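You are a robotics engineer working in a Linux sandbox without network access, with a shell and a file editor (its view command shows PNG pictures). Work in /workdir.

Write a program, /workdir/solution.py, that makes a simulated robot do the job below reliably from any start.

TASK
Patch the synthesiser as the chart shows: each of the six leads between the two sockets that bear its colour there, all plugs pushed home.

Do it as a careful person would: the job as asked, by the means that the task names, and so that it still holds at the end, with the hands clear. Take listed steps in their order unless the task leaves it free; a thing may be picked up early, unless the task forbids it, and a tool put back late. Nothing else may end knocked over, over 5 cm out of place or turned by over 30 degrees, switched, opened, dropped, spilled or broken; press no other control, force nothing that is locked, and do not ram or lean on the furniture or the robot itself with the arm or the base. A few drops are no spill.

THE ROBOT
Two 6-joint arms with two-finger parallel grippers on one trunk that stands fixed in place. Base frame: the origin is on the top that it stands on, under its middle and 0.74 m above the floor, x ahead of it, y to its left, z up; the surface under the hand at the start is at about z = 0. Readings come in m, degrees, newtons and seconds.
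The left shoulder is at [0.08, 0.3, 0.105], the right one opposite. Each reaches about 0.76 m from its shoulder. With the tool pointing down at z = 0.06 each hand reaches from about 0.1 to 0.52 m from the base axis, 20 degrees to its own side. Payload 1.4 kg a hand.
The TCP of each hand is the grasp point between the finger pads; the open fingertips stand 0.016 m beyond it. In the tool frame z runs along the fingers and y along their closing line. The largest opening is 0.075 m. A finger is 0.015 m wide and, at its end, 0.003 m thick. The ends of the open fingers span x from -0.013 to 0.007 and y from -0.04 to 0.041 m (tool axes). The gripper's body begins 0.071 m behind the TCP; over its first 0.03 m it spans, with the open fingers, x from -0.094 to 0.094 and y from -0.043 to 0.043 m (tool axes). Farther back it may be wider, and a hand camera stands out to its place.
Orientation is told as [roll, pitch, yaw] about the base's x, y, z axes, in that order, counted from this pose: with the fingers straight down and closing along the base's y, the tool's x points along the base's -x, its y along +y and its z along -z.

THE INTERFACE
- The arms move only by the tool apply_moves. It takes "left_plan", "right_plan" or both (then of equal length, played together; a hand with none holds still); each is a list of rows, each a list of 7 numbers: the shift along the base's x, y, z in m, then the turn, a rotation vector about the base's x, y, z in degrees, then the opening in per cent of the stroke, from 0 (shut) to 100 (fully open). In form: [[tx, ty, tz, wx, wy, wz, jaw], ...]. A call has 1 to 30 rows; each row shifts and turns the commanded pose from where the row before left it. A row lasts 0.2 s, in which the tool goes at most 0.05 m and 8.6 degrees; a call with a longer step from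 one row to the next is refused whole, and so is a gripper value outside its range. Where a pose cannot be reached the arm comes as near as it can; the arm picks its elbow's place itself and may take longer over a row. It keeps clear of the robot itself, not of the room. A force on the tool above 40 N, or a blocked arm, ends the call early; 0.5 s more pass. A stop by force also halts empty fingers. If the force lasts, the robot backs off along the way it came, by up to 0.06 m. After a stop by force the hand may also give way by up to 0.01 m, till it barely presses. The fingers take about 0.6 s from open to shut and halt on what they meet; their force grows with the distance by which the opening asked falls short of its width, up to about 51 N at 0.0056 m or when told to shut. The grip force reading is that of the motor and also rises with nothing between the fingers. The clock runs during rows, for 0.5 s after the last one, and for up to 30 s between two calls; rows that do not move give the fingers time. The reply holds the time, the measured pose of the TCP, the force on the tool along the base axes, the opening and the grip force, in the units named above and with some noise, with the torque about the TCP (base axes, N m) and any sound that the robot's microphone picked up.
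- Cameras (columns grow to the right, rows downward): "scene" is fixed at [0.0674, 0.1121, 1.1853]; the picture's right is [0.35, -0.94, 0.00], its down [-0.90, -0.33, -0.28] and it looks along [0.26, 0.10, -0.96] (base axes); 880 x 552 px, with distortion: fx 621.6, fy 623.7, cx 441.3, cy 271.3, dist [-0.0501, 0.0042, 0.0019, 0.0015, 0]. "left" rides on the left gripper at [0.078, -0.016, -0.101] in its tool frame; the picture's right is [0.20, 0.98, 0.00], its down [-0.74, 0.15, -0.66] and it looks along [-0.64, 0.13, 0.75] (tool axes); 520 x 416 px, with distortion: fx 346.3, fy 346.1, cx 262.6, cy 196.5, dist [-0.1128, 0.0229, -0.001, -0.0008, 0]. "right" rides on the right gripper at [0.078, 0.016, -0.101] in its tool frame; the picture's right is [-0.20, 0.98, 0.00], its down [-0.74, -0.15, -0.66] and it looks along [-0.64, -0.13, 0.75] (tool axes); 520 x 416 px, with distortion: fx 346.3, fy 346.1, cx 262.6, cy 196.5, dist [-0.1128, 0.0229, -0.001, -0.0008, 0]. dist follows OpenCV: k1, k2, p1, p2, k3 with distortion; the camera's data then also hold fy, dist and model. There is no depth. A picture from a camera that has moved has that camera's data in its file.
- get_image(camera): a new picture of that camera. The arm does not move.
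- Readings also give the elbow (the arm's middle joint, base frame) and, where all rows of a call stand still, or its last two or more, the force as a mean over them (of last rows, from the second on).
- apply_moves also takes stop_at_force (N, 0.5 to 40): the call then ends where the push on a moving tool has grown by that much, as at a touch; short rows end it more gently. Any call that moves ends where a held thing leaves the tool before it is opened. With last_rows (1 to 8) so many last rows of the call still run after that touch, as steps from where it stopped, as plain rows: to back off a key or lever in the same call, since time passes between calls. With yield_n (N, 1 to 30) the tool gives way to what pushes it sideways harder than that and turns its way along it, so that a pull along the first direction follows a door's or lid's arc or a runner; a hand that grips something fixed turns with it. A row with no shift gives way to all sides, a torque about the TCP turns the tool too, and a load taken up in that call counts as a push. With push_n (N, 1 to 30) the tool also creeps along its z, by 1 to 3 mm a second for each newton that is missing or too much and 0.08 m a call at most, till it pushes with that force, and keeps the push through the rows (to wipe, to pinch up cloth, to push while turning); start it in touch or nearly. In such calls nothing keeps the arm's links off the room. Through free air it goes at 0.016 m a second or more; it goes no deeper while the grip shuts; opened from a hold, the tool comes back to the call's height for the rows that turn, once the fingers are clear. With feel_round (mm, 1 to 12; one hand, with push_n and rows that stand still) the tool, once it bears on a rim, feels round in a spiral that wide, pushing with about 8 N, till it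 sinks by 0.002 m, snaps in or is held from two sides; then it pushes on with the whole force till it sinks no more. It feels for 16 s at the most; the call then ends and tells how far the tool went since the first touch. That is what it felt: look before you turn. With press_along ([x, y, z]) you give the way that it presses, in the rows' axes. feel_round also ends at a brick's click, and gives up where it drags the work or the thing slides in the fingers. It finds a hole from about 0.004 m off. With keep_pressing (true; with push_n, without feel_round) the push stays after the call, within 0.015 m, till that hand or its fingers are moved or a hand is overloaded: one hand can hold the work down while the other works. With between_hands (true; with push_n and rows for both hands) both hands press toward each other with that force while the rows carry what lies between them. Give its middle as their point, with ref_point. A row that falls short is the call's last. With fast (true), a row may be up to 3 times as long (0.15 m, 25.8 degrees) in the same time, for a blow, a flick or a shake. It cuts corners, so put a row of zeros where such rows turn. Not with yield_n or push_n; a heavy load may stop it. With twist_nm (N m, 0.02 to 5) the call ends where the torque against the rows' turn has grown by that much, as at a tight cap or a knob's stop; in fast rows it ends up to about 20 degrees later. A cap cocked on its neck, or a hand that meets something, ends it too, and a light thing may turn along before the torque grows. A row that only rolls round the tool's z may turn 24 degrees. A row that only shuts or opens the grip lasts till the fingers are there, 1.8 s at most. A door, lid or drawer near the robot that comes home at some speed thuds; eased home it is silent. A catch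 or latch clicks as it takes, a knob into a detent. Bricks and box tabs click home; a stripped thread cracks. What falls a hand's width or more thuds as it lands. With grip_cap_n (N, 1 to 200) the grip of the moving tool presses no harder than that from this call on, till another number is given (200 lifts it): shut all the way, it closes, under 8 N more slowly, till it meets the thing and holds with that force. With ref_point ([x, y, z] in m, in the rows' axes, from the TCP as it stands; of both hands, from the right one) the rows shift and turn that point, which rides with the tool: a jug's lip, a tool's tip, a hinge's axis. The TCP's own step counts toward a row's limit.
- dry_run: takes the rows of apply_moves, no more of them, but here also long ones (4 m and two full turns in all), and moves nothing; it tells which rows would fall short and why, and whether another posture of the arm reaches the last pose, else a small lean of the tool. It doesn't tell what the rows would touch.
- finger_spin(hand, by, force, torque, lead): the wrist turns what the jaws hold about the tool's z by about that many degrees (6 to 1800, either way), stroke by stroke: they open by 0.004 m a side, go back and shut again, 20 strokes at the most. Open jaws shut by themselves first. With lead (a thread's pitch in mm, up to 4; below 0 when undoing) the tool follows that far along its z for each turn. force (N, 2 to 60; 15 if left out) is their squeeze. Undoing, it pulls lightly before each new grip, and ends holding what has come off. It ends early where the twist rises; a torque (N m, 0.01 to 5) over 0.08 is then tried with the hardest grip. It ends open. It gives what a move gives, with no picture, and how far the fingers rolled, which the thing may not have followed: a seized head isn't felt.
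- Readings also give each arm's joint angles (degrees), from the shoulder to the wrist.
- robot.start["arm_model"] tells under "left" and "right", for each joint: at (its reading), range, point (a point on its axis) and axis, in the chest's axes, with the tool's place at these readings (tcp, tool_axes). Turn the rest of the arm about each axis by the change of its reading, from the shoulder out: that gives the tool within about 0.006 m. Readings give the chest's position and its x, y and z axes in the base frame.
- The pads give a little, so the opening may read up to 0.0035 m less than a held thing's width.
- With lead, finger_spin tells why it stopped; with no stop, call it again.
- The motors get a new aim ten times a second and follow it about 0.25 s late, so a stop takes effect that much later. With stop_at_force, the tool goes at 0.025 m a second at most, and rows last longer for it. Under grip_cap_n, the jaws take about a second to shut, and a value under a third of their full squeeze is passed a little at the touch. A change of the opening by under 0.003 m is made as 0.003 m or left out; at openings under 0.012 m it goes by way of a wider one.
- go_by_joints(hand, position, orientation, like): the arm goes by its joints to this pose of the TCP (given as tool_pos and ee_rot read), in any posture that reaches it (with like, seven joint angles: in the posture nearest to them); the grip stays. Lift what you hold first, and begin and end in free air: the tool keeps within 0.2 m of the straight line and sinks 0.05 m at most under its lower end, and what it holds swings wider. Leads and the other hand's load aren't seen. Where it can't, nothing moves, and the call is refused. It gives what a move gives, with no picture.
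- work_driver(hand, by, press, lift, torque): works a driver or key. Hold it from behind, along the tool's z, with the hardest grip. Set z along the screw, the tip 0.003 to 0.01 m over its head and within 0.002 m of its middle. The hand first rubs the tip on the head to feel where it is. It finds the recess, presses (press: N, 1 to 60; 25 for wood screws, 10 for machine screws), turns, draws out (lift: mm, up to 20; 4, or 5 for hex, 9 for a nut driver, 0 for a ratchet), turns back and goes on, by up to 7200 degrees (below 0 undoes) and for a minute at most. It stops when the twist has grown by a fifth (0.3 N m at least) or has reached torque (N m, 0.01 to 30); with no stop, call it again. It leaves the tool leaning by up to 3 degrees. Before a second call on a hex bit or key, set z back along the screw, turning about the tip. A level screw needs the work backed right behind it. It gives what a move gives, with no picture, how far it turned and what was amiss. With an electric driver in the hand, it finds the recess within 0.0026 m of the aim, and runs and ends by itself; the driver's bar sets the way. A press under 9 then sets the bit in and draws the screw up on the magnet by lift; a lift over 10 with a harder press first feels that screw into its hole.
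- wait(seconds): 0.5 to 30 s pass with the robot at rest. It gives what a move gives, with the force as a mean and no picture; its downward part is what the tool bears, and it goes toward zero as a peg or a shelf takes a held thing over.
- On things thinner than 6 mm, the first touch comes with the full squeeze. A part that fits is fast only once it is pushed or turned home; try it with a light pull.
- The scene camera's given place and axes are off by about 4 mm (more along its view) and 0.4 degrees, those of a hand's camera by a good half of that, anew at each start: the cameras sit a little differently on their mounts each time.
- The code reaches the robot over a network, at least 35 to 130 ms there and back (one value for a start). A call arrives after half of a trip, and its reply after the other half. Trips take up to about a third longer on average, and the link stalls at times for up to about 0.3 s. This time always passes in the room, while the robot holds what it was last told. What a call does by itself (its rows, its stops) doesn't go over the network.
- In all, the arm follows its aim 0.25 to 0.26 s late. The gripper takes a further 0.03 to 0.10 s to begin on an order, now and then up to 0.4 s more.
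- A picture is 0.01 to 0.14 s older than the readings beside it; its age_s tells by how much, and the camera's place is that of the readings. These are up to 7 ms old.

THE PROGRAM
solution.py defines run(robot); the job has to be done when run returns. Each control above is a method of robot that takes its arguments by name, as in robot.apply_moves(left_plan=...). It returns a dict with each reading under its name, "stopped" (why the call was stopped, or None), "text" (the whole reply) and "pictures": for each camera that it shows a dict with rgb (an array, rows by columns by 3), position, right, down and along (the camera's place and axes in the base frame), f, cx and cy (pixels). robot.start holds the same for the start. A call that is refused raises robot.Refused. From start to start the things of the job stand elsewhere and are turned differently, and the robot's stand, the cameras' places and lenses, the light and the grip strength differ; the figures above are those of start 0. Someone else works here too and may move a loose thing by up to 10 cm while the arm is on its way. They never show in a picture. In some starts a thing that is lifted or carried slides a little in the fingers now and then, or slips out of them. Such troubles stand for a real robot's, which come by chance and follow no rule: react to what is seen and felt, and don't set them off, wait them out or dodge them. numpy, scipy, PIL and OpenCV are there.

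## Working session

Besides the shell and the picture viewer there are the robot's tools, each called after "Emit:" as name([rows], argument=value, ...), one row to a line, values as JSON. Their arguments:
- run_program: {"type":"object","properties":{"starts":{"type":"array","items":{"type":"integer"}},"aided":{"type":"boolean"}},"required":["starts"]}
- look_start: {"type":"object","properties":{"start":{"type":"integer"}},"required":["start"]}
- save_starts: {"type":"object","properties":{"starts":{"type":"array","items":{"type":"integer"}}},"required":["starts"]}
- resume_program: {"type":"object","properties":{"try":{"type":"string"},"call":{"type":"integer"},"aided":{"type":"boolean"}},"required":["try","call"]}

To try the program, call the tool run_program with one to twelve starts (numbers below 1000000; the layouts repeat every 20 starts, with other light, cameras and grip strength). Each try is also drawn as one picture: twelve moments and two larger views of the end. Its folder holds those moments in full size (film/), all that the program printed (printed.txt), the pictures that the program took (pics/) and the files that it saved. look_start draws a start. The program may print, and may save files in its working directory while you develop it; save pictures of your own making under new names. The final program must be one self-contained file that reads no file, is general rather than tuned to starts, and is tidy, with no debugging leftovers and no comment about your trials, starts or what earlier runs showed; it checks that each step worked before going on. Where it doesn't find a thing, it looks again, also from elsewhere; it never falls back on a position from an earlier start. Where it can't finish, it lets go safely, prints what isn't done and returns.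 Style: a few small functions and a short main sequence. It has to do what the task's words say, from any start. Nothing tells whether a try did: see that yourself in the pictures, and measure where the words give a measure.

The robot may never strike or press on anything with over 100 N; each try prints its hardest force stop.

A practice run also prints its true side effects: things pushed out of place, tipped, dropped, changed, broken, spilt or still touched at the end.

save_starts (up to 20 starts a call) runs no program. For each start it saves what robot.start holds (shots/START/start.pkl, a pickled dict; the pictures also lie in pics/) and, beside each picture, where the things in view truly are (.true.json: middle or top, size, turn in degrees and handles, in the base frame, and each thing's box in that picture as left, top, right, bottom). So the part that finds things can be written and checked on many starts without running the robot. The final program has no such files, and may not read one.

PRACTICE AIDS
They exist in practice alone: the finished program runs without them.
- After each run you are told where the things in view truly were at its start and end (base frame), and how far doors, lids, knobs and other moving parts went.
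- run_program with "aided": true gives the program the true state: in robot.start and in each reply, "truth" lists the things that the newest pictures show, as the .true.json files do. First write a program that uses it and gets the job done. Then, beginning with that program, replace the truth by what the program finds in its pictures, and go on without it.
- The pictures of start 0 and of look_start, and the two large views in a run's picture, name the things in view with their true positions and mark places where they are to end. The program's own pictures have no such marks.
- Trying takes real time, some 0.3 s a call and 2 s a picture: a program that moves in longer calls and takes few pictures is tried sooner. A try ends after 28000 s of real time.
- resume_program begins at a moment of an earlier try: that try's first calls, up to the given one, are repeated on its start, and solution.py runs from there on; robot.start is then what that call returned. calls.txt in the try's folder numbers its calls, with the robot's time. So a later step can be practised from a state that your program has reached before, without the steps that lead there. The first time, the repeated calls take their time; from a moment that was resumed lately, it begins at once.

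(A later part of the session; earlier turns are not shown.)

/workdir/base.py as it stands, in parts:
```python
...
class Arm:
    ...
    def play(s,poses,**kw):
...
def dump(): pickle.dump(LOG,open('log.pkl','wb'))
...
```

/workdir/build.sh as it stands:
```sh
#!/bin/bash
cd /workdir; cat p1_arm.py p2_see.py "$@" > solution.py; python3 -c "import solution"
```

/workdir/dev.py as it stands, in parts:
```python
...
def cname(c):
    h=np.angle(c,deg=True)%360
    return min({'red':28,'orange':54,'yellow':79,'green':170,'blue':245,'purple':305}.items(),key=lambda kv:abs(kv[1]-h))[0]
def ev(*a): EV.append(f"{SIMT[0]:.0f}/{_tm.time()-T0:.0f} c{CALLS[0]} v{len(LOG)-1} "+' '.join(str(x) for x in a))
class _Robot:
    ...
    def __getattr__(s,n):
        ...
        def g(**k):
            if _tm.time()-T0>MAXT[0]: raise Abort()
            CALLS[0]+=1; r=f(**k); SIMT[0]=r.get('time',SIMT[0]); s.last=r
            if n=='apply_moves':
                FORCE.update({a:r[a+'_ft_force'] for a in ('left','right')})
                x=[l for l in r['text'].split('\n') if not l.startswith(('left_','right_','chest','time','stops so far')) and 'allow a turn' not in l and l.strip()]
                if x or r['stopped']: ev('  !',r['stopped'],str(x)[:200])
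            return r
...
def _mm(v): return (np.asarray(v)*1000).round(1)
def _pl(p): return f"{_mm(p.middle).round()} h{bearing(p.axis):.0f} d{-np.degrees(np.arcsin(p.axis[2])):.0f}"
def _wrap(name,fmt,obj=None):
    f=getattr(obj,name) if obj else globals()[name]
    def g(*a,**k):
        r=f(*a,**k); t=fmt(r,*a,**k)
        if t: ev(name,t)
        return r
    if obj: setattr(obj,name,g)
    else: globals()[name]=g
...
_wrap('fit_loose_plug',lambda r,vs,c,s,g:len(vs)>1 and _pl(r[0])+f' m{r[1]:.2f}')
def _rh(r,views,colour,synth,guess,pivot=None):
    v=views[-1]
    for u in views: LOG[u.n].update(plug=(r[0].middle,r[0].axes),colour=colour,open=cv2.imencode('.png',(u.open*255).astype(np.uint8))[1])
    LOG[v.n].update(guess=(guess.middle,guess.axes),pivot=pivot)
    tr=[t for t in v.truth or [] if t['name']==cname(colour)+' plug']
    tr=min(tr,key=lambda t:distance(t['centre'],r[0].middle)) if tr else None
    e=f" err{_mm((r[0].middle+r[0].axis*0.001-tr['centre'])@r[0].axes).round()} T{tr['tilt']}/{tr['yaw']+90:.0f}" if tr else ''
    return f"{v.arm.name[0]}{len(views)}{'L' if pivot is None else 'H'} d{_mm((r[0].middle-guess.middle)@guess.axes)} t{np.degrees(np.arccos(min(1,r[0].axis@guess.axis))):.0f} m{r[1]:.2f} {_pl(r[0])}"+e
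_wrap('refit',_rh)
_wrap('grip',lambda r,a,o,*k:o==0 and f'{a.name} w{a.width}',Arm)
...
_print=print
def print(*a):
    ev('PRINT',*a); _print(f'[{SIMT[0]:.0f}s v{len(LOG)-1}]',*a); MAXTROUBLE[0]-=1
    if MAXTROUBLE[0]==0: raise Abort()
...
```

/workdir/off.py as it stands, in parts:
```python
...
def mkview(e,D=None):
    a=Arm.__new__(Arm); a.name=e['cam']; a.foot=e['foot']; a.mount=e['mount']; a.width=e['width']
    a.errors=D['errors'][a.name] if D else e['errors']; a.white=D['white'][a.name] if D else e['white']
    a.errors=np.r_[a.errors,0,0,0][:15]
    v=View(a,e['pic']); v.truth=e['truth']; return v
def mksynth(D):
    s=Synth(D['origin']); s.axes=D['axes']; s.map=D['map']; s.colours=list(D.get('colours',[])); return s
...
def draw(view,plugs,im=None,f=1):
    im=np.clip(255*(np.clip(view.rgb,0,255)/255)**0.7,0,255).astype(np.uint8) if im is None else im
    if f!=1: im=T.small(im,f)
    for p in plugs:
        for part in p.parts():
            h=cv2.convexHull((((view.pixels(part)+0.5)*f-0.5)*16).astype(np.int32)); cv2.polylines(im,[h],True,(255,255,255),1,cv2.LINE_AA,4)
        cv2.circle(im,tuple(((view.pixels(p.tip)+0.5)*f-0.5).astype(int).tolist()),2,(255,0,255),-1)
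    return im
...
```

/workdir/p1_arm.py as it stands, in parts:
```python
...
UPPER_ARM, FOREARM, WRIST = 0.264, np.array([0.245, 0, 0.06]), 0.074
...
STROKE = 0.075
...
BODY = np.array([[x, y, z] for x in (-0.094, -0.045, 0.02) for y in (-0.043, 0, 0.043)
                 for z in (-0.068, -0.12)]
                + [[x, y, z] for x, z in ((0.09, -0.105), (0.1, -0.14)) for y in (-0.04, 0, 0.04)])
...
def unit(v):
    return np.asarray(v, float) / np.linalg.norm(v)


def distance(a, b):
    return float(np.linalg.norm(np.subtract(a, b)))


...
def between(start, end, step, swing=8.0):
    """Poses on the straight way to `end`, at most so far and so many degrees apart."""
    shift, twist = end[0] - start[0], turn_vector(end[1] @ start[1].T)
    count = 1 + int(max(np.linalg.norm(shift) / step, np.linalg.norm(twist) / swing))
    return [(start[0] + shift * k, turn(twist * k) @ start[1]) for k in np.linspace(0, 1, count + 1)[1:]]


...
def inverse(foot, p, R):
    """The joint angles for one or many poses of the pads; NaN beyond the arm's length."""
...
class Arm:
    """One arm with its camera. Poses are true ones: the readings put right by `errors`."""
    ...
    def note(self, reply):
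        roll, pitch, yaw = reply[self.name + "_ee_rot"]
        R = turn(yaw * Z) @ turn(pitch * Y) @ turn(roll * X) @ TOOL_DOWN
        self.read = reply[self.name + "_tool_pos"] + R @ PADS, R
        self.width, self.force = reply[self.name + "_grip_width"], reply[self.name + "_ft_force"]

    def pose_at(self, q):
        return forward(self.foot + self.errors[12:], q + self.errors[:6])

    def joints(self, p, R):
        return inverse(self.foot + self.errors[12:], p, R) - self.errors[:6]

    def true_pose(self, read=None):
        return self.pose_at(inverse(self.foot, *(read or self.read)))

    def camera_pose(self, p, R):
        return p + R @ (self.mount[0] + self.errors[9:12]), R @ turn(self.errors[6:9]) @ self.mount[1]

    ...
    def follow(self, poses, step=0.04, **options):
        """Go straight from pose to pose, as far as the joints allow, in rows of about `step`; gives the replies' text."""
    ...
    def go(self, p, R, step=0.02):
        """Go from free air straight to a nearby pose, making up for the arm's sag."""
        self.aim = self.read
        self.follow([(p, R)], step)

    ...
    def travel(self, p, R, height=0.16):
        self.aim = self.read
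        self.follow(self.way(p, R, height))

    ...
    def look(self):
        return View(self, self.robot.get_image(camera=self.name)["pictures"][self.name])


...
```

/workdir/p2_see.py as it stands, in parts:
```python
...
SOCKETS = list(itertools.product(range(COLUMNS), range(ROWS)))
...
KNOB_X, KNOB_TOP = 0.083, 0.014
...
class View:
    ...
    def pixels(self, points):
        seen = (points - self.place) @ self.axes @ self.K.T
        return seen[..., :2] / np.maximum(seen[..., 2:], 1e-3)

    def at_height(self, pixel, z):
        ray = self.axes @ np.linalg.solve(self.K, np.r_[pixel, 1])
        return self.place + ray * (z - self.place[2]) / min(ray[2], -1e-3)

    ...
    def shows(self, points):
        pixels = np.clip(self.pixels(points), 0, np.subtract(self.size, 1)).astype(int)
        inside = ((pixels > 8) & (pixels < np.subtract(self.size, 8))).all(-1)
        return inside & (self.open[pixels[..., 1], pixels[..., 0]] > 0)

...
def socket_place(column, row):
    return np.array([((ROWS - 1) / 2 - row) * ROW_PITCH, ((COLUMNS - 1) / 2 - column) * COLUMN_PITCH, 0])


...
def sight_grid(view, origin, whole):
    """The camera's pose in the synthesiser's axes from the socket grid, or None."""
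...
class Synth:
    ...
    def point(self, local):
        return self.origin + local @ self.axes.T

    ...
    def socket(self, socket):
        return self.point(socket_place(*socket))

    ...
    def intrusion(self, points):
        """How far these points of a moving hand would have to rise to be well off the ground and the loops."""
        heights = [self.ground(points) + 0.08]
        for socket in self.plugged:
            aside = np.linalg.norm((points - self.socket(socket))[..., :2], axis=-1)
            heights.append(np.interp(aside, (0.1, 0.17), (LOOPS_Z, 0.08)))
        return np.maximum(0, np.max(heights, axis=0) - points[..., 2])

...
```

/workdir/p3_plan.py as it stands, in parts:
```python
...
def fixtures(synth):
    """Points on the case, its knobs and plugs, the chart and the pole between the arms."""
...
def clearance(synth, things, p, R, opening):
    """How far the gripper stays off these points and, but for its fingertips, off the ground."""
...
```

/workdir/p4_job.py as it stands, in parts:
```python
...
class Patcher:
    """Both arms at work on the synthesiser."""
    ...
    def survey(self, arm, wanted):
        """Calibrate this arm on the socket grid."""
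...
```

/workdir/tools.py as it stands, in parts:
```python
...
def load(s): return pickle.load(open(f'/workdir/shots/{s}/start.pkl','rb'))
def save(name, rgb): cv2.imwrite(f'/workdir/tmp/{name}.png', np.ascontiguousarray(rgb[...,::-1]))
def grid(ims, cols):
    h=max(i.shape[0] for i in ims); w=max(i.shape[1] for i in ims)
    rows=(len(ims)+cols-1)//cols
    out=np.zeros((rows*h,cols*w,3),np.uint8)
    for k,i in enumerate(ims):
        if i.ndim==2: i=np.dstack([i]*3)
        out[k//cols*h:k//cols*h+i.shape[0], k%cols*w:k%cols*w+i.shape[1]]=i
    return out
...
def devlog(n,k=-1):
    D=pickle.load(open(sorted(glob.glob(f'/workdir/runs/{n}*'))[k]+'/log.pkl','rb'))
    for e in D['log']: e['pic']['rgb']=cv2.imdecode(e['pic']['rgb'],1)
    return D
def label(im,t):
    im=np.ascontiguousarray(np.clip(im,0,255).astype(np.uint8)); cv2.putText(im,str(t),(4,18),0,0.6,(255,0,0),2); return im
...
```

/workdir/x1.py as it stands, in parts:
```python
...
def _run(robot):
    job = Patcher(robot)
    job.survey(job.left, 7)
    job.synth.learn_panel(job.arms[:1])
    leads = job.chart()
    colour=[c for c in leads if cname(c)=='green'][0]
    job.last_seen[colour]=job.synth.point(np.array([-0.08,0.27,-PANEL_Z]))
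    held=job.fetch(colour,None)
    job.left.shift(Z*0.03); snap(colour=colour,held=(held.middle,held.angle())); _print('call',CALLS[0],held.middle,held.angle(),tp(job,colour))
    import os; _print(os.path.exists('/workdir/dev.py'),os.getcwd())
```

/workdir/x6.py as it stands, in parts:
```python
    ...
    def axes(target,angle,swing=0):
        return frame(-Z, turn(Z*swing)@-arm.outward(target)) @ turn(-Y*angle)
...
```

View /workdir/tmp/s.png

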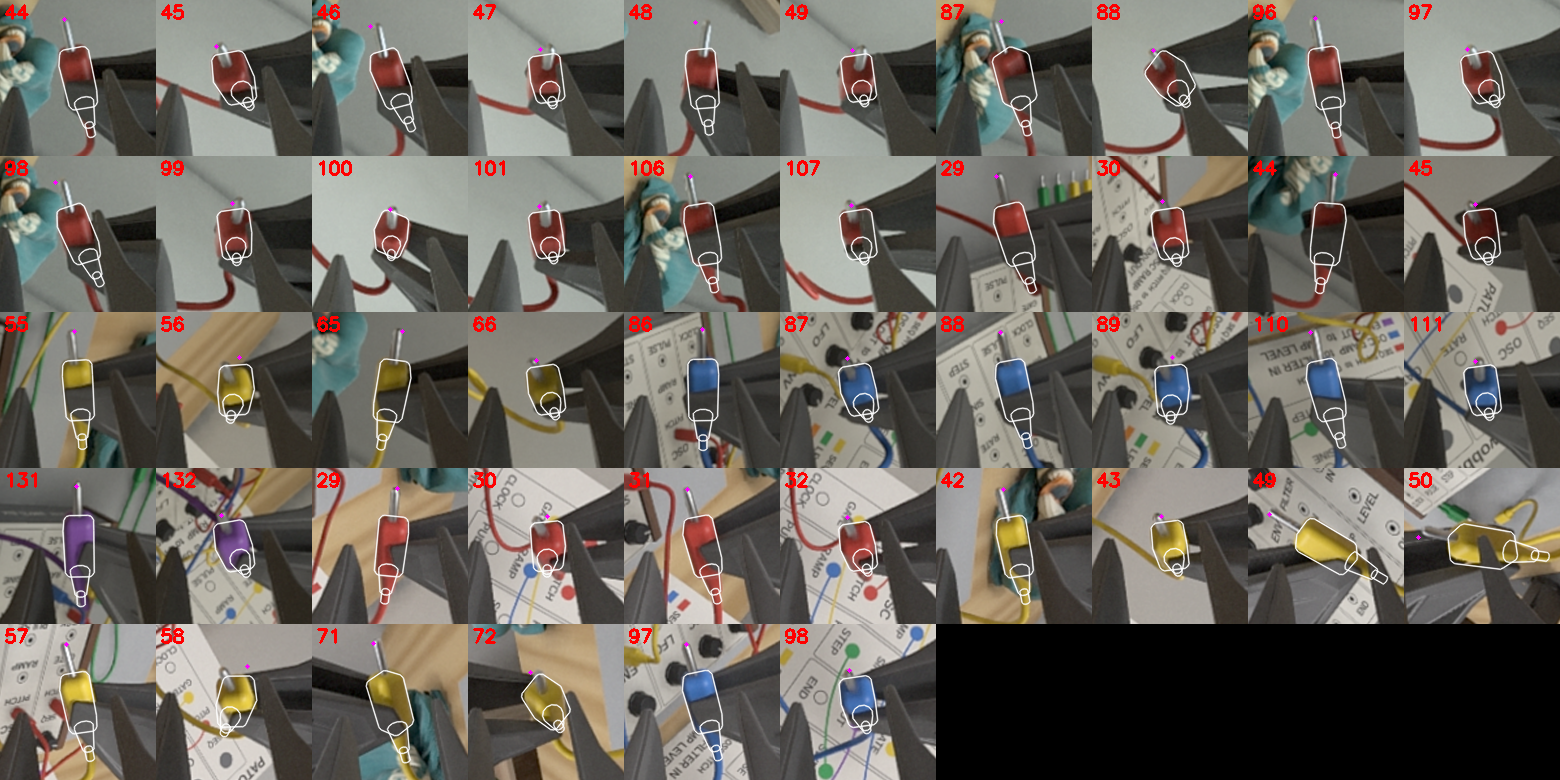

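```bash
cd /workdir
cat > x8.py <<'E'

def _exp(robot):
    job=Patcher(robot); job.survey(job.left,7); s=job.synth; a=job.left
    rng=np.random.default_rng(1); Q=[]; things=fixtures(s); grid=np.array([s.socket(k) for k in SOCKETS]); v=s.sightings[0][0]
    import copy; v=copy.copy(v)
    bins={}
    for it in range(400000):
        q=rng.uniform([-70,-55,-40,0,-75,-115],[50,50,48,85,75,115]); pit=q[1:4].sum()
        if not 25<pit<105: continue
        key=(int(pit//10) if pit>50 else 0,int((q[5]+115)//77),int((q[4]+75)//50))
        if key in bins: continue
        p,R=a.pose_at(q)
        if p[2]<0.12 or p[2]>0.33 or p[0]<0.12: continue
        v.place,v.axes=a.camera_pose(p,R)
        if not 0.15<distance(v.place,s.origin)<0.36 or unit(v.place-s.origin)[2]<0.6 or v.shows(grid).sum()<15: continue
        if clearance(s,things,p,R,STROKE)<0.04 or s.intrusion(p+BODY@R.T).max()>0: continue
        bins[key]=q
    Q=[bins[k] for k in sorted(bins,key=lambda k:(k[1],k[2],k[0]))]; out=[]
    for q in Q+Q[::-3]:
        try: a.travel(*a.pose_at(q))
        except Trouble as t: continue
        v=a.look(); g=sight_grid(v,s.origin,False)
        if g: out.append((inverse(a.foot,*v.read),s.point(g[0]),s.axes@g[1],a.force))
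    _pk.dump(dict(out=out,errors=a.errors,mount=a.mount,foot=a.foot),open('play.pkl','wb')); _print(len(Q),len(out))
_run=_exp
E
python3 - <<'E'
s=open('/workdir/dev.py').read()
a=s.index("def _rh("); b=s.index("_wrap('refit',_rh)")
s=s[:a]+'''def _rh(r,v,colour,synth,guess,pivot,sure,*k):
    LOG[v.n].update(plug=(r[0].middle,r[0].axes),colour=colour,open=cv2.imencode('.png',(v.open*255).astype(np.uint8))[1],guess=(guess.middle,guess.axes),pivot=pivot,sure=sure,k=k)
    tr=[t for t in v.truth or [] if t['name']==cname(colour)+' plug']
    tr=min(tr,key=lambda t:distance(t['centre'],r[0].middle)) if tr else None
    e=f" err{_mm((r[0].middle+r[0].axis*0.001-tr['centre'])@r[0].axes).round()} T{tr['tilt']}/{tr['yaw']+90:.0f}" if tr else ''
    return f"{v.arm.name[0]}{'L' if pivot is Z else 'H'} d{_mm((r[0].middle-guess.middle)@guess.axes)} t{np.degrees(np.arccos(min(1,r[0].axis@guess.axis))):.0f} m{r[1]:.2f} {_pl(r[0])}"+e+f" q{inverse(v.arm.foot,*v.read).round().astype(int)}"
'''+s[b:]
s=s.replace("if x or r['stopped']: ev('  !',r['stopped'],str(x)[:200])","if x or r['stopped']: ev('  !',r['stopped'],str(x)[:200],*([r[a+k] for a in ('left','right') for k in ('_tool_pos','_ee_rot','_ft_force')] if r['stopped'] else []))")
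s=s.replace("if not l.startswith(('left_','right_','chest','time','stops so far'))","if not l.strip().startswith(('left_','right_','chest','time','stops so far'))")
open('/workdir/dev.py','w').write(s)
E
./build.sh p3_plan.py p4_job.py dev.py x8.py; grep -n "stops so far" dev.py | cut -c1-200
```

```text
20:                x=[l for l in r['text'].split('\n') if not l.strip().startswith(('left_','right_','chest','time','stops so far')) and 'allow a turn' not in l and l.strip()]
```

Emit:
run_program(starts=[0,10,7], aided=true)

```text
start 0: the program ran to its end; ended at 281 s after 160 calls; force stops 0; side effects: none; picture: runs/039_start0/film.png
truly, at the start (base frame, m): red lead middle [0.528, -0.11, 0.003]; red plug middle [0.421, -0.092, 0.006], turned 90.0 degrees; red plug middle [0.421, -0.128, 0.006], turned 90.0 degrees; yellow lead middle [0.336, 0.595, 0.012]; yellow plug middle [0.229, 0.611, 0.015], turned 91.0 degrees; yellow plug middle [0.229, 0.576, 0.015], turned 91.0 degrees; blue lead middle [0.601, -0.23, 0.004]; blue plug middle [0.509, -0.174, 0.006], turned 70.0 degrees; blue plug middle [0.494, -0.208, 0.006], turned 68.0 degrees; green lead middle [0.337, 0.525, 0.012]; green plug middle [0.23, 0.541, 0.015], turned 91.0 degrees; green plug middle [0.23, 0.506, 0.015], turned 91.0 degrees; purple lead middle [0.631, -0.237, 0.005]; purple plug middle [0.525, -0.266, 0.007], turned 118.0 degrees; purple plug middle [0.545, -0.306, 0.006], turned 121.0 degrees; orange lead middle [0.343, 0.065, 0.012]
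truly, at the end (base frame, m): red lead middle [0.528, -0.11, 0.003]; red plug middle [0.421, -0.092, 0.006], turned 90.0 degrees; red plug middle [0.421, -0.128, 0.006], turned 90.0 degrees; yellow lead middle [0.336, 0.595, 0.012]; yellow plug middle [0.229, 0.611, 0.015], turned 91.0 degrees; yellow plug middle [0.229, 0.576, 0.015], turned 91.0 degrees; blue lead middle [0.601, -0.23, 0.004]; blue plug middle [0.509, -0.174, 0.006], turned 70.0 degrees; blue plug middle [0.494, -0.208, 0.006], turned 68.0 degrees; green lead middle [0.337, 0.525, 0.012]; green plug middle [0.23, 0.541, 0.015], turned 91.0 degrees; green plug middle [0.23, 0.506, 0.015], turned 91.0 degrees; purple lead middle [0.631, -0.237, 0.005]; purple plug middle [0.525, -0.266, 0.007], turned 118.0 degrees; purple plug middle [0.545, -0.306, 0.006], turned 121.0 degrees; orange lead middle [0.343, 0.065, 0.012]
49 66
plugged 0 views 78 calls 160 real 299

start 10: the program ran to its end; ended at 246 s after 142 calls; force stops 0; side effects: none; picture: runs/039_start10/film.png
truly, at the start (base frame, m): red lead middle [0.558, -0.152, 0.003]; red plug middle [0.449, -0.148, 0.006], turned 97.0 degrees; red plug middle [0.454, -0.183, 0.006], turned 97.0 degrees; yellow lead middle [0.325, 0.549, 0.012]; yellow plug middle [0.218, 0.563, 0.015], turned 92.0 degrees; yellow plug middle [0.219, 0.528, 0.015], turned 92.0 degrees; blue lead middle [0.487, -0.213, 0.003]; blue plug middle [0.38, -0.188, 0.006], turned 92.0 degrees; blue plug middle [0.381, -0.223, 0.006], turned 92.0 degrees; green lead middle [0.328, 0.479, 0.012]; green plug middle [0.22, 0.493, 0.015], turned 92.0 degrees; green plug middle [0.221, 0.458, 0.015], turned 92.0 degrees; purple lead middle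 [0.495, -0.307, 0.003]; purple plug middle [0.387, -0.315, 0.006], turned 104.0 degrees; purple plug middle [0.395, -0.349, 0.006], turned 104.0 degrees; orange lead middle [0.343, 0.019, 0.012]
truly, at the end (base frame, m): red lead middle [0.558, -0.152, 0.003]; red plug middle [0.449, -0.148, 0.006], turned 97.0 degrees; red plug middle [0.454, -0.183, 0.006], turned 97.0 degrees; yellow lead middle [0.325, 0.549, 0.012]; yellow plug middle [0.218, 0.563, 0.015], turned 92.0 degrees; yellow plug middle [0.219, 0.528, 0.015], turned 92.0 degrees; blue lead middle [0.487, -0.213, 0.003]; blue plug middle [0.38, -0.188, 0.006], turned 92.0 degrees; blue plug middle [0.381, -0.223, 0.006], turned 92.0 degrees; green lead middle [0.328, 0.479, 0.012]; green plug middle [0.22, 0.493, 0.015], turned 92.0 degrees; green plug middle [0.221, 0.458, 0.015], turned 92.0 degrees; purple lead middle [0.495, -0.307, 0.003]; purple plug middle [0.387, -0.315, 0.006], turned 104.0 degrees; purple plug middle [0.395, -0.349, 0.006], turned 104.0 degrees; orange lead middle [0.343, 0.019, 0.012]
44 58
plugged 0 views 69 calls 142 real 279

start 7: the program ran to its end; ended at 219 s after 126 calls; force stops 0; side effects: none; picture: runs/039_start7/film.png
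truly, at the start (base frame, m): red lead middle [0.498, -0.306, 0.003]; red plug middle [0.391, -0.286, 0.006], turned 89.0 degrees; red plug middle [0.39, -0.321, 0.006], turned 89.0 degrees; yellow lead middle [0.337, 0.403, 0.012]; yellow plug middle [0.229, 0.418, 0.015], turned 91.0 degrees; yellow plug middle [0.23, 0.383, 0.015], turned 91.0 degrees; blue lead middle [0.629, -0.351, 0.003]; blue plug middle [0.521, -0.363, 0.006], turned 106.0 degrees; blue plug middle [0.531, -0.397, 0.006], turned 106.0 degrees; green lead middle [0.338, 0.333, 0.012]; green plug middle [0.23, 0.348, 0.015], turned 91.0 degrees; green plug middle [0.231, 0.313, 0.015], turned 91.0 degrees; purple lead middle [0.549, -0.429, 0.003]; purple plug middle [0.447, -0.465, 0.006], turned 119.0 degrees; purple plug middle [0.463, -0.495, 0.006], turned 118.0 degrees; orange lead middle [0.346, -0.127, 0.012]
truly, at the end (base frame, m): red lead middle [0.498, -0.306, 0.003]; red plug middle [0.391, -0.286, 0.006], turned 89.0 degrees; red plug middle [0.39, -0.321, 0.006], turned 89.0 degrees; yellow lead middle [0.337, 0.403, 0.012]; yellow plug middle [0.229, 0.418, 0.015], turned 91.0 degrees; yellow plug middle [0.23, 0.383, 0.015], turned 91.0 degrees; blue lead middle [0.629, -0.351, 0.003]; blue plug middle [0.521, -0.363, 0.006], turned 106.0 degrees; blue plug middle [0.531, -0.397, 0.006], turned 106.0 degrees; green lead middle [0.338, 0.333, 0.012]; green plug middle [0.23, 0.348, 0.015], turned 91.0 degrees; green plug middle [0.231, 0.313, 0.015], turned 91.0 degrees; purple lead middle [0.549, -0.429, 0.003]; purple plug middle [0.447, -0.465, 0.006], turned 119.0 degrees; purple plug middle [0.463, -0.495, 0.006], turned 118.0 degrees; orange lead middle [0.346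, -0.127, 0.012]
41 55
plugged 0 views 62 calls 126 real 256
```

```bash
cd /workdir && cat > e25.py <<'E'
from off import *
import pickle
for st in (0,10,7):
    D=pickle.load(open(f'runs/039_start{st}/play.pkl','rb')); a=Arm.__new__(Arm); a.foot=D['foot']; a.mount=D['mount']; a.errors=D['errors']
    print(st,a.errors[:6].round(1)); rows=[]
    for q,place,axes,F in D['out']:
        off,ax=a.camera_pose(np.zeros(3),np.eye(3)); R=axes@ax.T; p=place-R@off
        d=a.joints(p,R)-q
        pit=q[1:4].sum()+a.errors[1:4].sum(); pm,Rm=a.pose_at(q)
        rows.append((pit,q[4],q[5],*d,d[1:4].sum(),*((p-pm)@Rm*1000)))
    rows=np.array(rows); big=np.linalg.norm(rows[:,-3:],axis=1)>3.5
    print(' n',len(rows),'rms small',rows[~big,-3:].std(0).round(1),'pitches small',np.sort(rows[~big,0]).round().astype(int)[-22:])
    for r in rows[big][np.argsort(rows[big,0])]: print('  ',r[:3].round().astype(int),r[3:10].round(1),r[10:].round().astype(int))
    if st==0:
        for r in rows[~big][np.argsort(rows[~big,0])][-12:]: print('  ok',r[:3].round().astype(int))
E
python3 e25.py
```

```text
0 [-0.   0.2 -0.1  4.4  0.6 -0.3]
 n 66 rms small [1.  1.2 0.6] pitches small [ 88  90  91  92  92  95  95  96  97  97  97  98 100 102 103 105 106 106 107 108 109 109]
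   [ 64  58 108] [-1.8 -0.2 -0.2  1.9  0.9 -5.4  1.5] [ 0 -4 -3]
  ok [ 97  20 -51]
  ok [  98  -39 -107]
  ok [100 -29  65]
  ok [102  58  59]
  ok [103 -42 -15]
  ok [105  61  73]
  ok [106 -53 -38]
  ok [106  60  70]
  ok [107 -53 -37]
  ok [ 108  -50 -106]
  ok [ 109  -50 -106]
  ok [109  52   8]
10 [ 0.   0.2  0.2 -4.9  1.1 -7.3]
 n 58 rms small [0.7 0.8 0.8] pitches small [ 74  75  76  76  76  78  78  81  83  83  83  84  85  85  87  88  89  89  92  96  99 100]
   [43 41 98] [-13.2   9.6  -3.5   2.2   8.7 -13.1   8.3] [-36  25  -3]
   [54 28 85] [-1.3 -0.5  0.3 -0.1 -0.5 -0.5 -0.3] [-7  0 -1]
   [ 73 -12 113] [-0.7 -0.   0.1  0.  -0.3  0.5  0.1] [-5  1  1]
   [94 59 61] [ 0.1 -0.4  0.1 -0.5  0.6  3.6 -0.9] [1 4 0]
7 [-0.  -0.2 -0.1  2.   0.7  1.1]
 n 55 rms small [0.6 0.6 0.5] pitches small [ 77  78  81  84  84  84  85  86  87  88  92  93  93  93  93  94  97  97  98 101 102 104]
```

```bash
cd /workdir && cat > x8.py <<'E'

def _exp(robot):
    job=Patcher(robot); a=job.left; a.opening=0.026
    D=_pk.load(open('/workdir/tmp/ab.pkl','rb'))
    a.travel(*D[0]); a.go(*D[0]); a.look(); a.go(*D[1]); v=a.look(); _print(robot.last['left_joint angles'],robot.last['left_ft_force'],inverse(a.foot,*v.read).round(1),robot.last['pictures']['left'].get('age_s'))
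    robot.wait(seconds=2); v=a.look(); _print(robot.last['left_joint angles'],robot.last['left_ft_force'],inverse(a.foot,*v.read).round(1))
    q=inverse(a.foot,*D[1])
    for j,d in ((3,-10),(3,-20),(5,-27),(4,20)):
        a.go(*a.pose_at(q+np.eye(6)[j]*d)); a.look()
_run=_exp
E
python3 - <<'E'
from off import *
import pickle
D=T.devlog('038_start0'); pickle.dump([mkview(D['log'][i]).read for i in (50,51)],open('tmp/ab.pkl','wb')); print([D['log'][i]['pic'].get('age_s') for i in (50,51,90,109)])
E
./build.sh p3_plan.py p4_job.py dev.py x8.py
```

```text
[0.106, 0.091, 0.086, 0.1]
```

Emit:
run_program(starts=[0], aided=true)

```text
start 0: the program ran to its end; ended at 6 s after 5 calls; force stops 0; side effects: none; picture: runs/040_start0/film.png
truly, at the start (base frame, m): red lead middle [0.528, -0.11, 0.003]; red plug middle [0.421, -0.092, 0.006], turned 90.0 degrees; red plug middle [0.421, -0.128, 0.006], turned 90.0 degrees; yellow lead middle [0.336, 0.595, 0.012]; yellow plug middle [0.229, 0.611, 0.015], turned 91.0 degrees; yellow plug middle [0.229, 0.576, 0.015], turned 91.0 degrees; blue lead middle [0.601, -0.23, 0.004]; blue plug middle [0.509, -0.174, 0.006], turned 70.0 degrees; blue plug middle [0.494, -0.208, 0.006], turned 68.0 degrees; green lead middle [0.337, 0.525, 0.012]; green plug middle [0.23, 0.541, 0.015], turned 91.0 degrees; green plug middle [0.23, 0.506, 0.015], turned 91.0 degrees; purple lead middle [0.631, -0.237, 0.005]; purple plug middle [0.525, -0.266, 0.007], turned 118.0 degrees; purple plug middle [0.545, -0.306, 0.006], turned 121.0 degrees; orange lead middle [0.343, 0.065, 0.012]
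truly, at the end (base frame, m): red lead middle [0.528, -0.11, 0.003]; red plug middle [0.421, -0.092, 0.006], turned 90.0 degrees; red plug middle [0.421, -0.128, 0.006], turned 90.0 degrees; yellow lead middle [0.336, 0.595, 0.012]; yellow plug middle [0.229, 0.611, 0.015], turned 91.0 degrees; yellow plug middle [0.229, 0.576, 0.015], turned 91.0 degrees; blue lead middle [0.601, -0.23, 0.004]; blue plug middle [0.509, -0.174, 0.006], turned 70.0 degrees; blue plug middle [0.494, -0.208, 0.006], turned 68.0 degrees; green plug middle [0.23, 0.541, 0.015], turned 91.0 degrees; purple lead middle [0.631, -0.237, 0.005]; purple plug middle [0.525, -0.266, 0.007], turned 118.0 degrees; purple plug middle [0.545, -0.306, 0.006], turned 121.0 degrees; orange lead middle [0.343, 0.065, 0.012]; orange plug middle [0.236, 0.081, 0.015], turned 91.0 degrees; orange plug middle [0.236, 0.046, 0.015], turned 91.0 degrees
l last):
  File "solution.py", line 1405, in run
    try: _run(_Robot(robot))
         ~~~~^^^^^^^^^^^^^^^
  File "solution.py", line 1418, in _exp
    a.travel(*D[0]); a.go(*D[0]); a.look(); a.go(*D[1]); v=a.look(); _print(robot.last['left_joint angles'],robot.last['left_ft_force'],inverse(a.foot,*v.read).round(1),robot.last['pictures']['left'].get('age_s'))
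                                                                            ~~~~~~~~~~^^^^^^^^^^^^^^^^^^^^^
KeyError: 'left_joint angles'

plugged 0 views 2 calls 5 real 5
```

```bash
cd /workdir && sed -i "s/robot.last\['left_joint angles'\],robot.last\['left_ft_force'\]/[(k,w) for k,w in robot.last.items() if k.startswith('left_j')],robot.last['left_ft_force']/g" x8.py && ./build.sh p3_plan.py p4_job.py dev.py x8.py
```

```text
(no output)
```

Emit:
run_program(starts=[0], aided=true)

```text
start 0: the program ran to its end; ended at 6 s after 5 calls; force stops 0; side effects: none; picture: runs/041_start0/film.png
truly, at the start (base frame, m): red lead middle [0.528, -0.11, 0.003]; red plug middle [0.421, -0.092, 0.006], turned 90.0 degrees; red plug middle [0.421, -0.128, 0.006], turned 90.0 degrees; yellow lead middle [0.336, 0.595, 0.012]; yellow plug middle [0.229, 0.611, 0.015], turned 91.0 degrees; yellow plug middle [0.229, 0.576, 0.015], turned 91.0 degrees; blue lead middle [0.601, -0.23, 0.004]; blue plug middle [0.509, -0.174, 0.006], turned 70.0 degrees; blue plug middle [0.494, -0.208, 0.006], turned 68.0 degrees; green lead middle [0.337, 0.525, 0.012]; green plug middle [0.23, 0.541, 0.015], turned 91.0 degrees; green plug middle [0.23, 0.506, 0.015], turned 91.0 degrees; purple lead middle [0.631, -0.237, 0.005]; purple plug middle [0.525, -0.266, 0.007], turned 118.0 degrees; purple plug middle [0.545, -0.306, 0.006], turned 121.0 degrees; orange lead middle [0.343, 0.065, 0.012]
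truly, at the end (base frame, m): red lead middle [0.528, -0.11, 0.003]; red plug middle [0.421, -0.092, 0.006], turned 90.0 degrees; red plug middle [0.421, -0.128, 0.006], turned 90.0 degrees; yellow lead middle [0.336, 0.595, 0.012]; yellow plug middle [0.229, 0.611, 0.015], turned 91.0 degrees; yellow plug middle [0.229, 0.576, 0.015], turned 91.0 degrees; blue lead middle [0.601, -0.23, 0.004]; blue plug middle [0.509, -0.174, 0.006], turned 70.0 degrees; blue plug middle [0.494, -0.208, 0.006], turned 68.0 degrees; green plug middle [0.23, 0.541, 0.015], turned 91.0 degrees; purple lead middle [0.631, -0.237, 0.005]; purple plug middle [0.525, -0.266, 0.007], turned 118.0 degrees; purple plug middle [0.545, -0.306, 0.006], turned 121.0 degrees; orange lead middle [0.343, 0.065, 0.012]; orange plug middle [0.236, 0.081, 0.015], turned 91.0 degrees; orange plug middle [0.236, 0.046, 0.015], turned 91.0 degrees
~~~^^^^^^^^^^^^^^^
  File "solution.py", line 1418, in _exp
    a.travel(*D[0]); a.go(*D[0]); a.look(); a.go(*D[1]); v=a.look(); _print([(k,w) for k,w in robot.last.items() if k.startswith('left_j')],robot.last['left_ft_force'],inverse(a.foot,*v.read).round(1),robot.last['pictures']['left'].get('age_s'))
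                                                                                                                                            ~~~~~~~~~~^^^^^^^^^^^^^^^^^
KeyError: 'left_ft_force'

plugged 0 views 2 calls 5 real 5
```

```bash
cd /workdir && cat > e23.py <<'E'
from off import *
ims=[]; D0=T.devlog('038_start0'); s=mksynth(D0)
for run,idx in (('038_start0',(51,)),('041_start0',(1,2,3,4,5))):
  D=T.devlog(run); L=D['log']
  for i in idx:
        v=mkview(L[i],D0); im=draw(v,[])
        pts=[s.socket(k) for k in SOCKETS]+[s.point(socket_place(c,0)*Y+KNOB_X*X+KNOB_TOP*Z) for c in range(6)]
        for p in v.pixels(np.array(pts)): cv2.circle(im,tuple(np.clip(p,-999,999).astype(int).tolist()),3,(0,255,255),-1)
        ims.append(T.label(im[:300,200:],i))
T.save('s',T.grid(ims,3))
E
python3 e23.py
```

```text
Traceback (most recent call last):
  File "/workdir/e23.py", line 6, in <module>
    v=mkview(L[i],D0); im=draw(v,[])
             ~^^^
IndexError: list index out of range
```

View /workdir/tmp/s.png

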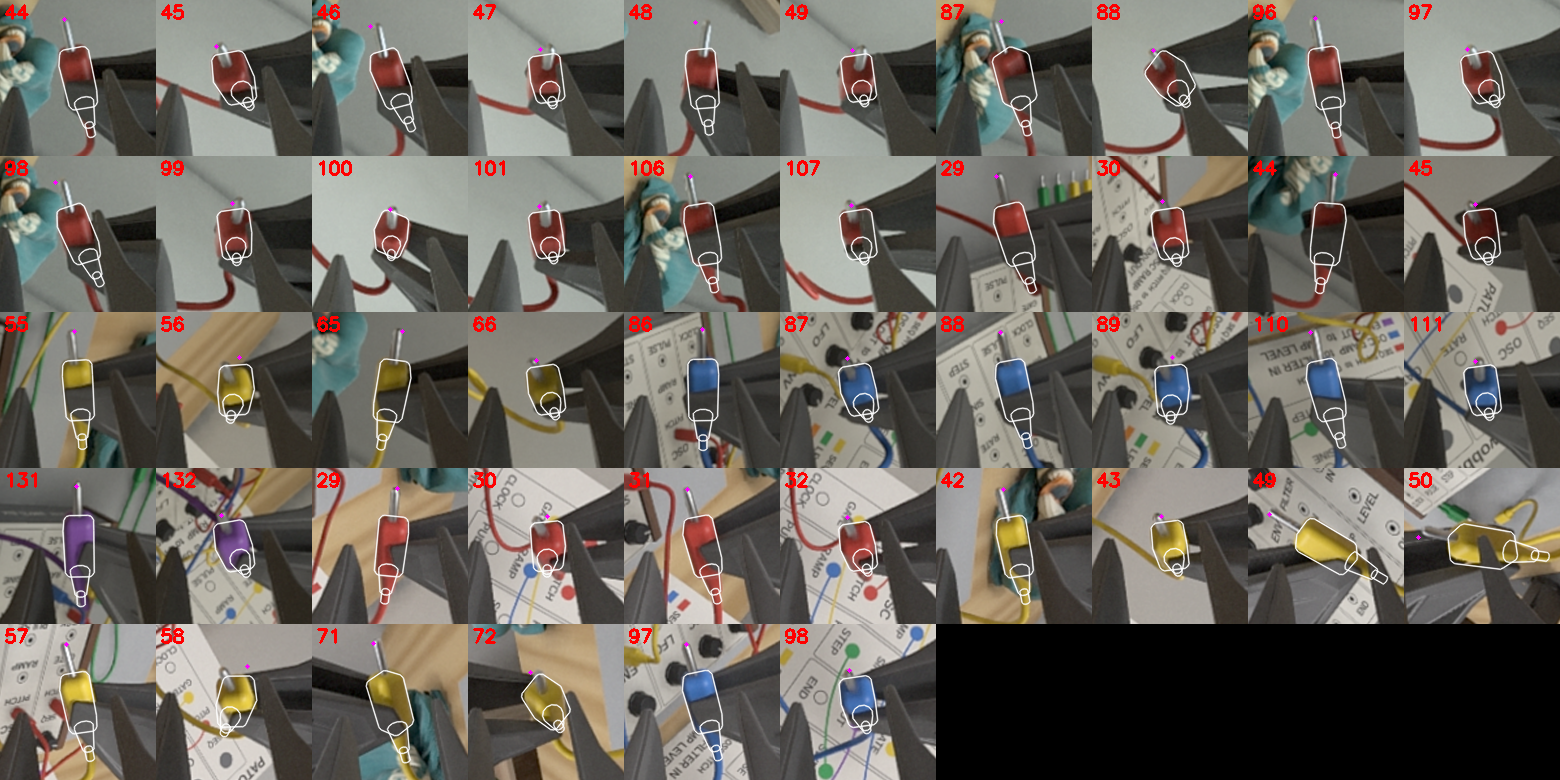

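```bash
cd /workdir && cat > x8.py <<'E'

def _exp(robot):
    job=Patcher(robot); a=job.left; a.opening=0.026
    D=_pk.load(open('/workdir/tmp/ab.pkl','rb'))
    def rep(): _print([(k,w) for k,w in robot.last.items() if k.startswith('left_j')],a.force,inverse(a.foot,*a.read).round(1)); v=a.look(); _print(inverse(a.foot,*v.read).round(1))
    a.travel(*D[0]); a.go(*D[0]); a.look(); a.go(*D[1]); rep()
    a.note(robot.wait(seconds=2)); rep()
    q=inverse(a.foot,*D[1])
    for j,d in ((3,-10),(3,-20),(5,-27),(4,20)):
        a.go(*a.pose_at(q+np.eye(6)[j]*d)); a.look()
_run=_exp
E
./build.sh p3_plan.py p4_job.py dev.py x8.py; sed -i 's/041_start0/042_start0/' e23.py
```

```text
(no output)
```

Emit:
run_program(starts=[0])

```text
start 0: the program ran to its end; ended at 15 s after 15 calls; force stops 0; side effects: none; picture: runs/042_start0/film.png
truly, at the start (base frame, m): red lead middle [0.528, -0.11, 0.003]; red plug middle [0.421, -0.092, 0.006], turned 90.0 degrees; red plug middle [0.421, -0.128, 0.006], turned 90.0 degrees; yellow lead middle [0.336, 0.595, 0.012]; yellow plug middle [0.229, 0.611, 0.015], turned 91.0 degrees; yellow plug middle [0.229, 0.576, 0.015], turned 91.0 degrees; blue lead middle [0.601, -0.23, 0.004]; blue plug middle [0.509, -0.174, 0.006], turned 70.0 degrees; blue plug middle [0.494, -0.208, 0.006], turned 68.0 degrees; green lead middle [0.337, 0.525, 0.012]; green plug middle [0.23, 0.541, 0.015], turned 91.0 degrees; green plug middle [0.23, 0.506, 0.015], turned 91.0 degrees; purple lead middle [0.631, -0.237, 0.005]; purple plug middle [0.525, -0.266, 0.007], turned 118.0 degrees; purple plug middle [0.545, -0.306, 0.006], turned 121.0 degrees; orange lead middle [0.343, 0.065, 0.012]
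truly, at the end (base frame, m): red lead middle [0.528, -0.11, 0.003]; red plug middle [0.421, -0.092, 0.006], turned 90.0 degrees; red plug middle [0.421, -0.128, 0.006], turned 90.0 degrees; yellow lead middle [0.336, 0.595, 0.012]; yellow plug middle [0.229, 0.611, 0.015], turned 91.0 degrees; yellow plug middle [0.229, 0.576, 0.015], turned 91.0 degrees; blue lead middle [0.601, -0.23, 0.004]; blue plug middle [0.509, -0.174, 0.006], turned 70.0 degrees; blue plug middle [0.494, -0.208, 0.006], turned 68.0 degrees; green lead middle [0.337, 0.525, 0.012]; green plug middle [0.23, 0.541, 0.015], turned 91.0 degrees; purple lead middle [0.631, -0.237, 0.005]; purple plug middle [0.525, -0.266, 0.007], turned 118.0 degrees; purple plug middle [0.545, -0.306, 0.006], turned 121.0 degrees; orange lead middle [0.343, 0.065, 0.012]; orange plug middle [0.236, 0.081, 0.015], turned 91.0 degrees
[('left_joint angles', [-22.8, -19.3, 0.0, 101.0, 75.6, 41.7, -25.2])] [-3.7, -3.0, -7.2] [ 22.9 -19.3  11.   75.7 -48.3  25.2]
[ 22.8 -19.1  10.7  75.9 -48.3  25.4]
[('left_joint angles', [-22.9, -19.1, 0.0, 100.9, 75.9, 41.7, -26.2])] [0.3, -1.6, -0.8] [ 22.9 -19.2  10.9  75.8 -48.3  26.2]
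[ 22.7 -19.1  10.7  75.8 -48.3  25.9]
plugged 0 views 7 calls 15 real 12
```

```bash
cd /workdir && python3 e23.py
```

```text
(no output)
```

View /workdir/tmp/s.png

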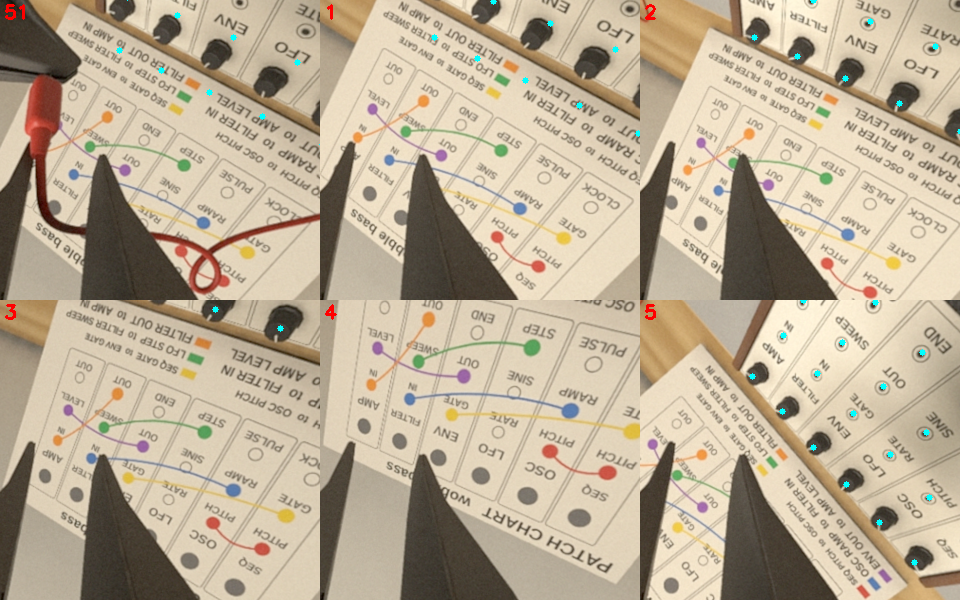

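```bash
cd /workdir
cat > x8.py <<'E'

def _exp(robot):
    job=Patcher(robot); a=job.left; a.opening=0.026
    D=_pk.load(open('/workdir/tmp/ab.pkl','rb'))
    a.travel(*D[0]); snd=a.send
    def flow(u,v):
        g=[cv2.GaussianBlur(w.rgb[20:140,250:500].mean(2),(0,0),1) for w in (u,v)]
        pt=v.at_height([375,80],0.1)
        return (np.array(cv2.phaseCorrelate(*g)[0])-(v.pixels(pt)-u.pixels(pt))).round(1)
    for swing,rest in ((8,0),(8,1),(8,2),(8,3),(8,5),(4,0),(4,2),(2,0)):
        a.go(*D[0]); robot.wait(seconds=0.5)
        a.send=lambda rows,**k: snd(rows+[np.zeros(6)]*rest,**k)
        a.aim=a.read; a.follow(between(a.true_pose(),D[1],0.02,swing)); a.send=snd
        u=a.look(); a.note(robot.wait(seconds=2)); v=a.look()
        _print(swing,rest,flow(u,v),LOG[-2]['pic']['age_s'],end='; ')
_run=_exp
E
./build.sh p3_plan.py p4_job.py dev.py x8.py
```

```text
(no output)
```

Emit:
run_program(starts=[0,10], aided=true)

```text
start 0: the program ran to its end; ended at 65 s after 49 calls; force stops 0; side effects: none; picture: runs/043_start0/film.png
truly, at the start (base frame, m): red lead middle [0.528, -0.11, 0.003]; red plug middle [0.421, -0.092, 0.006], turned 90.0 degrees; red plug middle [0.421, -0.128, 0.006], turned 90.0 degrees; yellow lead middle [0.336, 0.595, 0.012]; yellow plug middle [0.229, 0.611, 0.015], turned 91.0 degrees; yellow plug middle [0.229, 0.576, 0.015], turned 91.0 degrees; blue lead middle [0.601, -0.23, 0.004]; blue plug middle [0.509, -0.174, 0.006], turned 70.0 degrees; blue plug middle [0.494, -0.208, 0.006], turned 68.0 degrees; green lead middle [0.337, 0.525, 0.012]; green plug middle [0.23, 0.541, 0.015], turned 91.0 degrees; green plug middle [0.23, 0.506, 0.015], turned 91.0 degrees; purple lead middle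 [0.631, -0.237, 0.005]; purple plug middle [0.525, -0.266, 0.007], turned 118.0 degrees; purple plug middle [0.545, -0.306, 0.006], turned 121.0 degrees; orange lead middle [0.343, 0.065, 0.012]
truly, at the end (base frame, m): red lead middle [0.528, -0.11, 0.003]; red plug middle [0.421, -0.092, 0.006], turned 90.0 degrees; red plug middle [0.421, -0.128, 0.006], turned 90.0 degrees; yellow lead middle [0.336, 0.595, 0.012]; yellow plug middle [0.229, 0.611, 0.015], turned 91.0 degrees; yellow plug middle [0.229, 0.576, 0.015], turned 91.0 degrees; blue lead middle [0.601, -0.23, 0.004]; blue plug middle [0.509, -0.174, 0.006], turned 70.0 degrees; blue plug middle [0.494, -0.208, 0.006], turned 68.0 degrees; green plug middle [0.23, 0.541, 0.015], turned 91.0 degrees; purple lead middle [0.631, -0.237, 0.005]; purple plug middle [0.525, -0.266, 0.007], turned 118.0 degrees; purple plug middle [0.545, -0.306, 0.006], turned 121.0 degrees; orange lead middle [0.343, 0.065, 0.012]; orange plug middle [0.236, 0.081, 0.015], turned 91.0 degrees; orange plug middle [0.236, 0.046, 0.015], turned 91.0 degrees
8 0 [-3.9 -2.7] 0.084; 8 1 [-0.9 -4.8] 0.086; 8 2 [-5.3 -2.2] 0.101; 8 3 [ 4.1 11.1] 0.093; 8 5 [-0.1 -4.5] 0.095; 4 0 [-1.5  0.1] 0.11; 4 2 [-1.9 -7. ] 0.103; 2 0 [0.1 0.1] 0.116; plugged 0 views 16 calls 49 real 43

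start 10: the program ran to its end; ended at 65 s after 49 calls; force stops 0; side effects: none; picture: runs/043_start10/film.png
truly, at the start (base frame, m): red lead middle [0.558, -0.152, 0.003]; red plug middle [0.449, -0.148, 0.006], turned 97.0 degrees; red plug middle [0.454, -0.183, 0.006], turned 97.0 degrees; yellow lead middle [0.325, 0.549, 0.012]; yellow plug middle [0.218, 0.563, 0.015], turned 92.0 degrees; yellow plug middle [0.219, 0.528, 0.015], turned 92.0 degrees; blue lead middle [0.487, -0.213, 0.003]; blue plug middle [0.38, -0.188, 0.006], turned 92.0 degrees; blue plug middle [0.381, -0.223, 0.006], turned 92.0 degrees; green lead middle [0.328, 0.479, 0.012]; green plug middle [0.22, 0.493, 0.015], turned 92.0 degrees; green plug middle [0.221, 0.458, 0.015], turned 92.0 degrees; purple lead middle [0.495, -0.307, 0.003]; purple plug middle [0.387, -0.315, 0.006], turned 104.0 degrees; purple plug middle [0.395, -0.349, 0.006], turned 104.0 degrees; orange lead middle [0.343, 0.019, 0.012]
truly, at the end (base frame, m): red lead middle [0.558, -0.152, 0.003]; red plug middle [0.449, -0.148, 0.006], turned 97.0 degrees; red plug middle [0.454, -0.183, 0.006], turned 97.0 degrees; yellow lead middle [0.325, 0.549, 0.012]; yellow plug middle [0.218, 0.563, 0.015], turned 92.0 degrees; yellow plug middle [0.219, 0.528, 0.015], turned 92.0 degrees; blue lead middle [0.487, -0.213, 0.003]; blue plug middle [0.38, -0.188, 0.006], turned 92.0 degrees; blue plug middle [0.381, -0.223, 0.006], turned 92.0 degrees; green lead middle [0.328, 0.479, 0.012]; green plug middle [0.22, 0.493, 0.015], turned 92.0 degrees; green plug middle [0.221, 0.458, 0.015], turned 92.0 degrees; purple lead middle [0.495, -0.307, 0.003]; purple plug middle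 [0.387, -0.315, 0.006], turned 104.0 degrees; purple plug middle [0.395, -0.349, 0.006], turned 104.0 degrees; orange plug middle [0.236, 0.033, 0.015], turned 92.0 degrees
8 0 [ -4.4 -11.1] 0.039; 8 1 [ -4.1 -28.5] 0.026; 8 2 [-2.3  2.6] 0.029; 8 3 [0.5 5.7] 0.047; 8 5 [7.1 2.5] 0.031; 4 0 [-0.2  2.5] 0.029; 4 2 [-1.7  4.3] 0.016; 2 0 [0.  0.2] 0.048; plugged 0 views 16 calls 49 real 43
```

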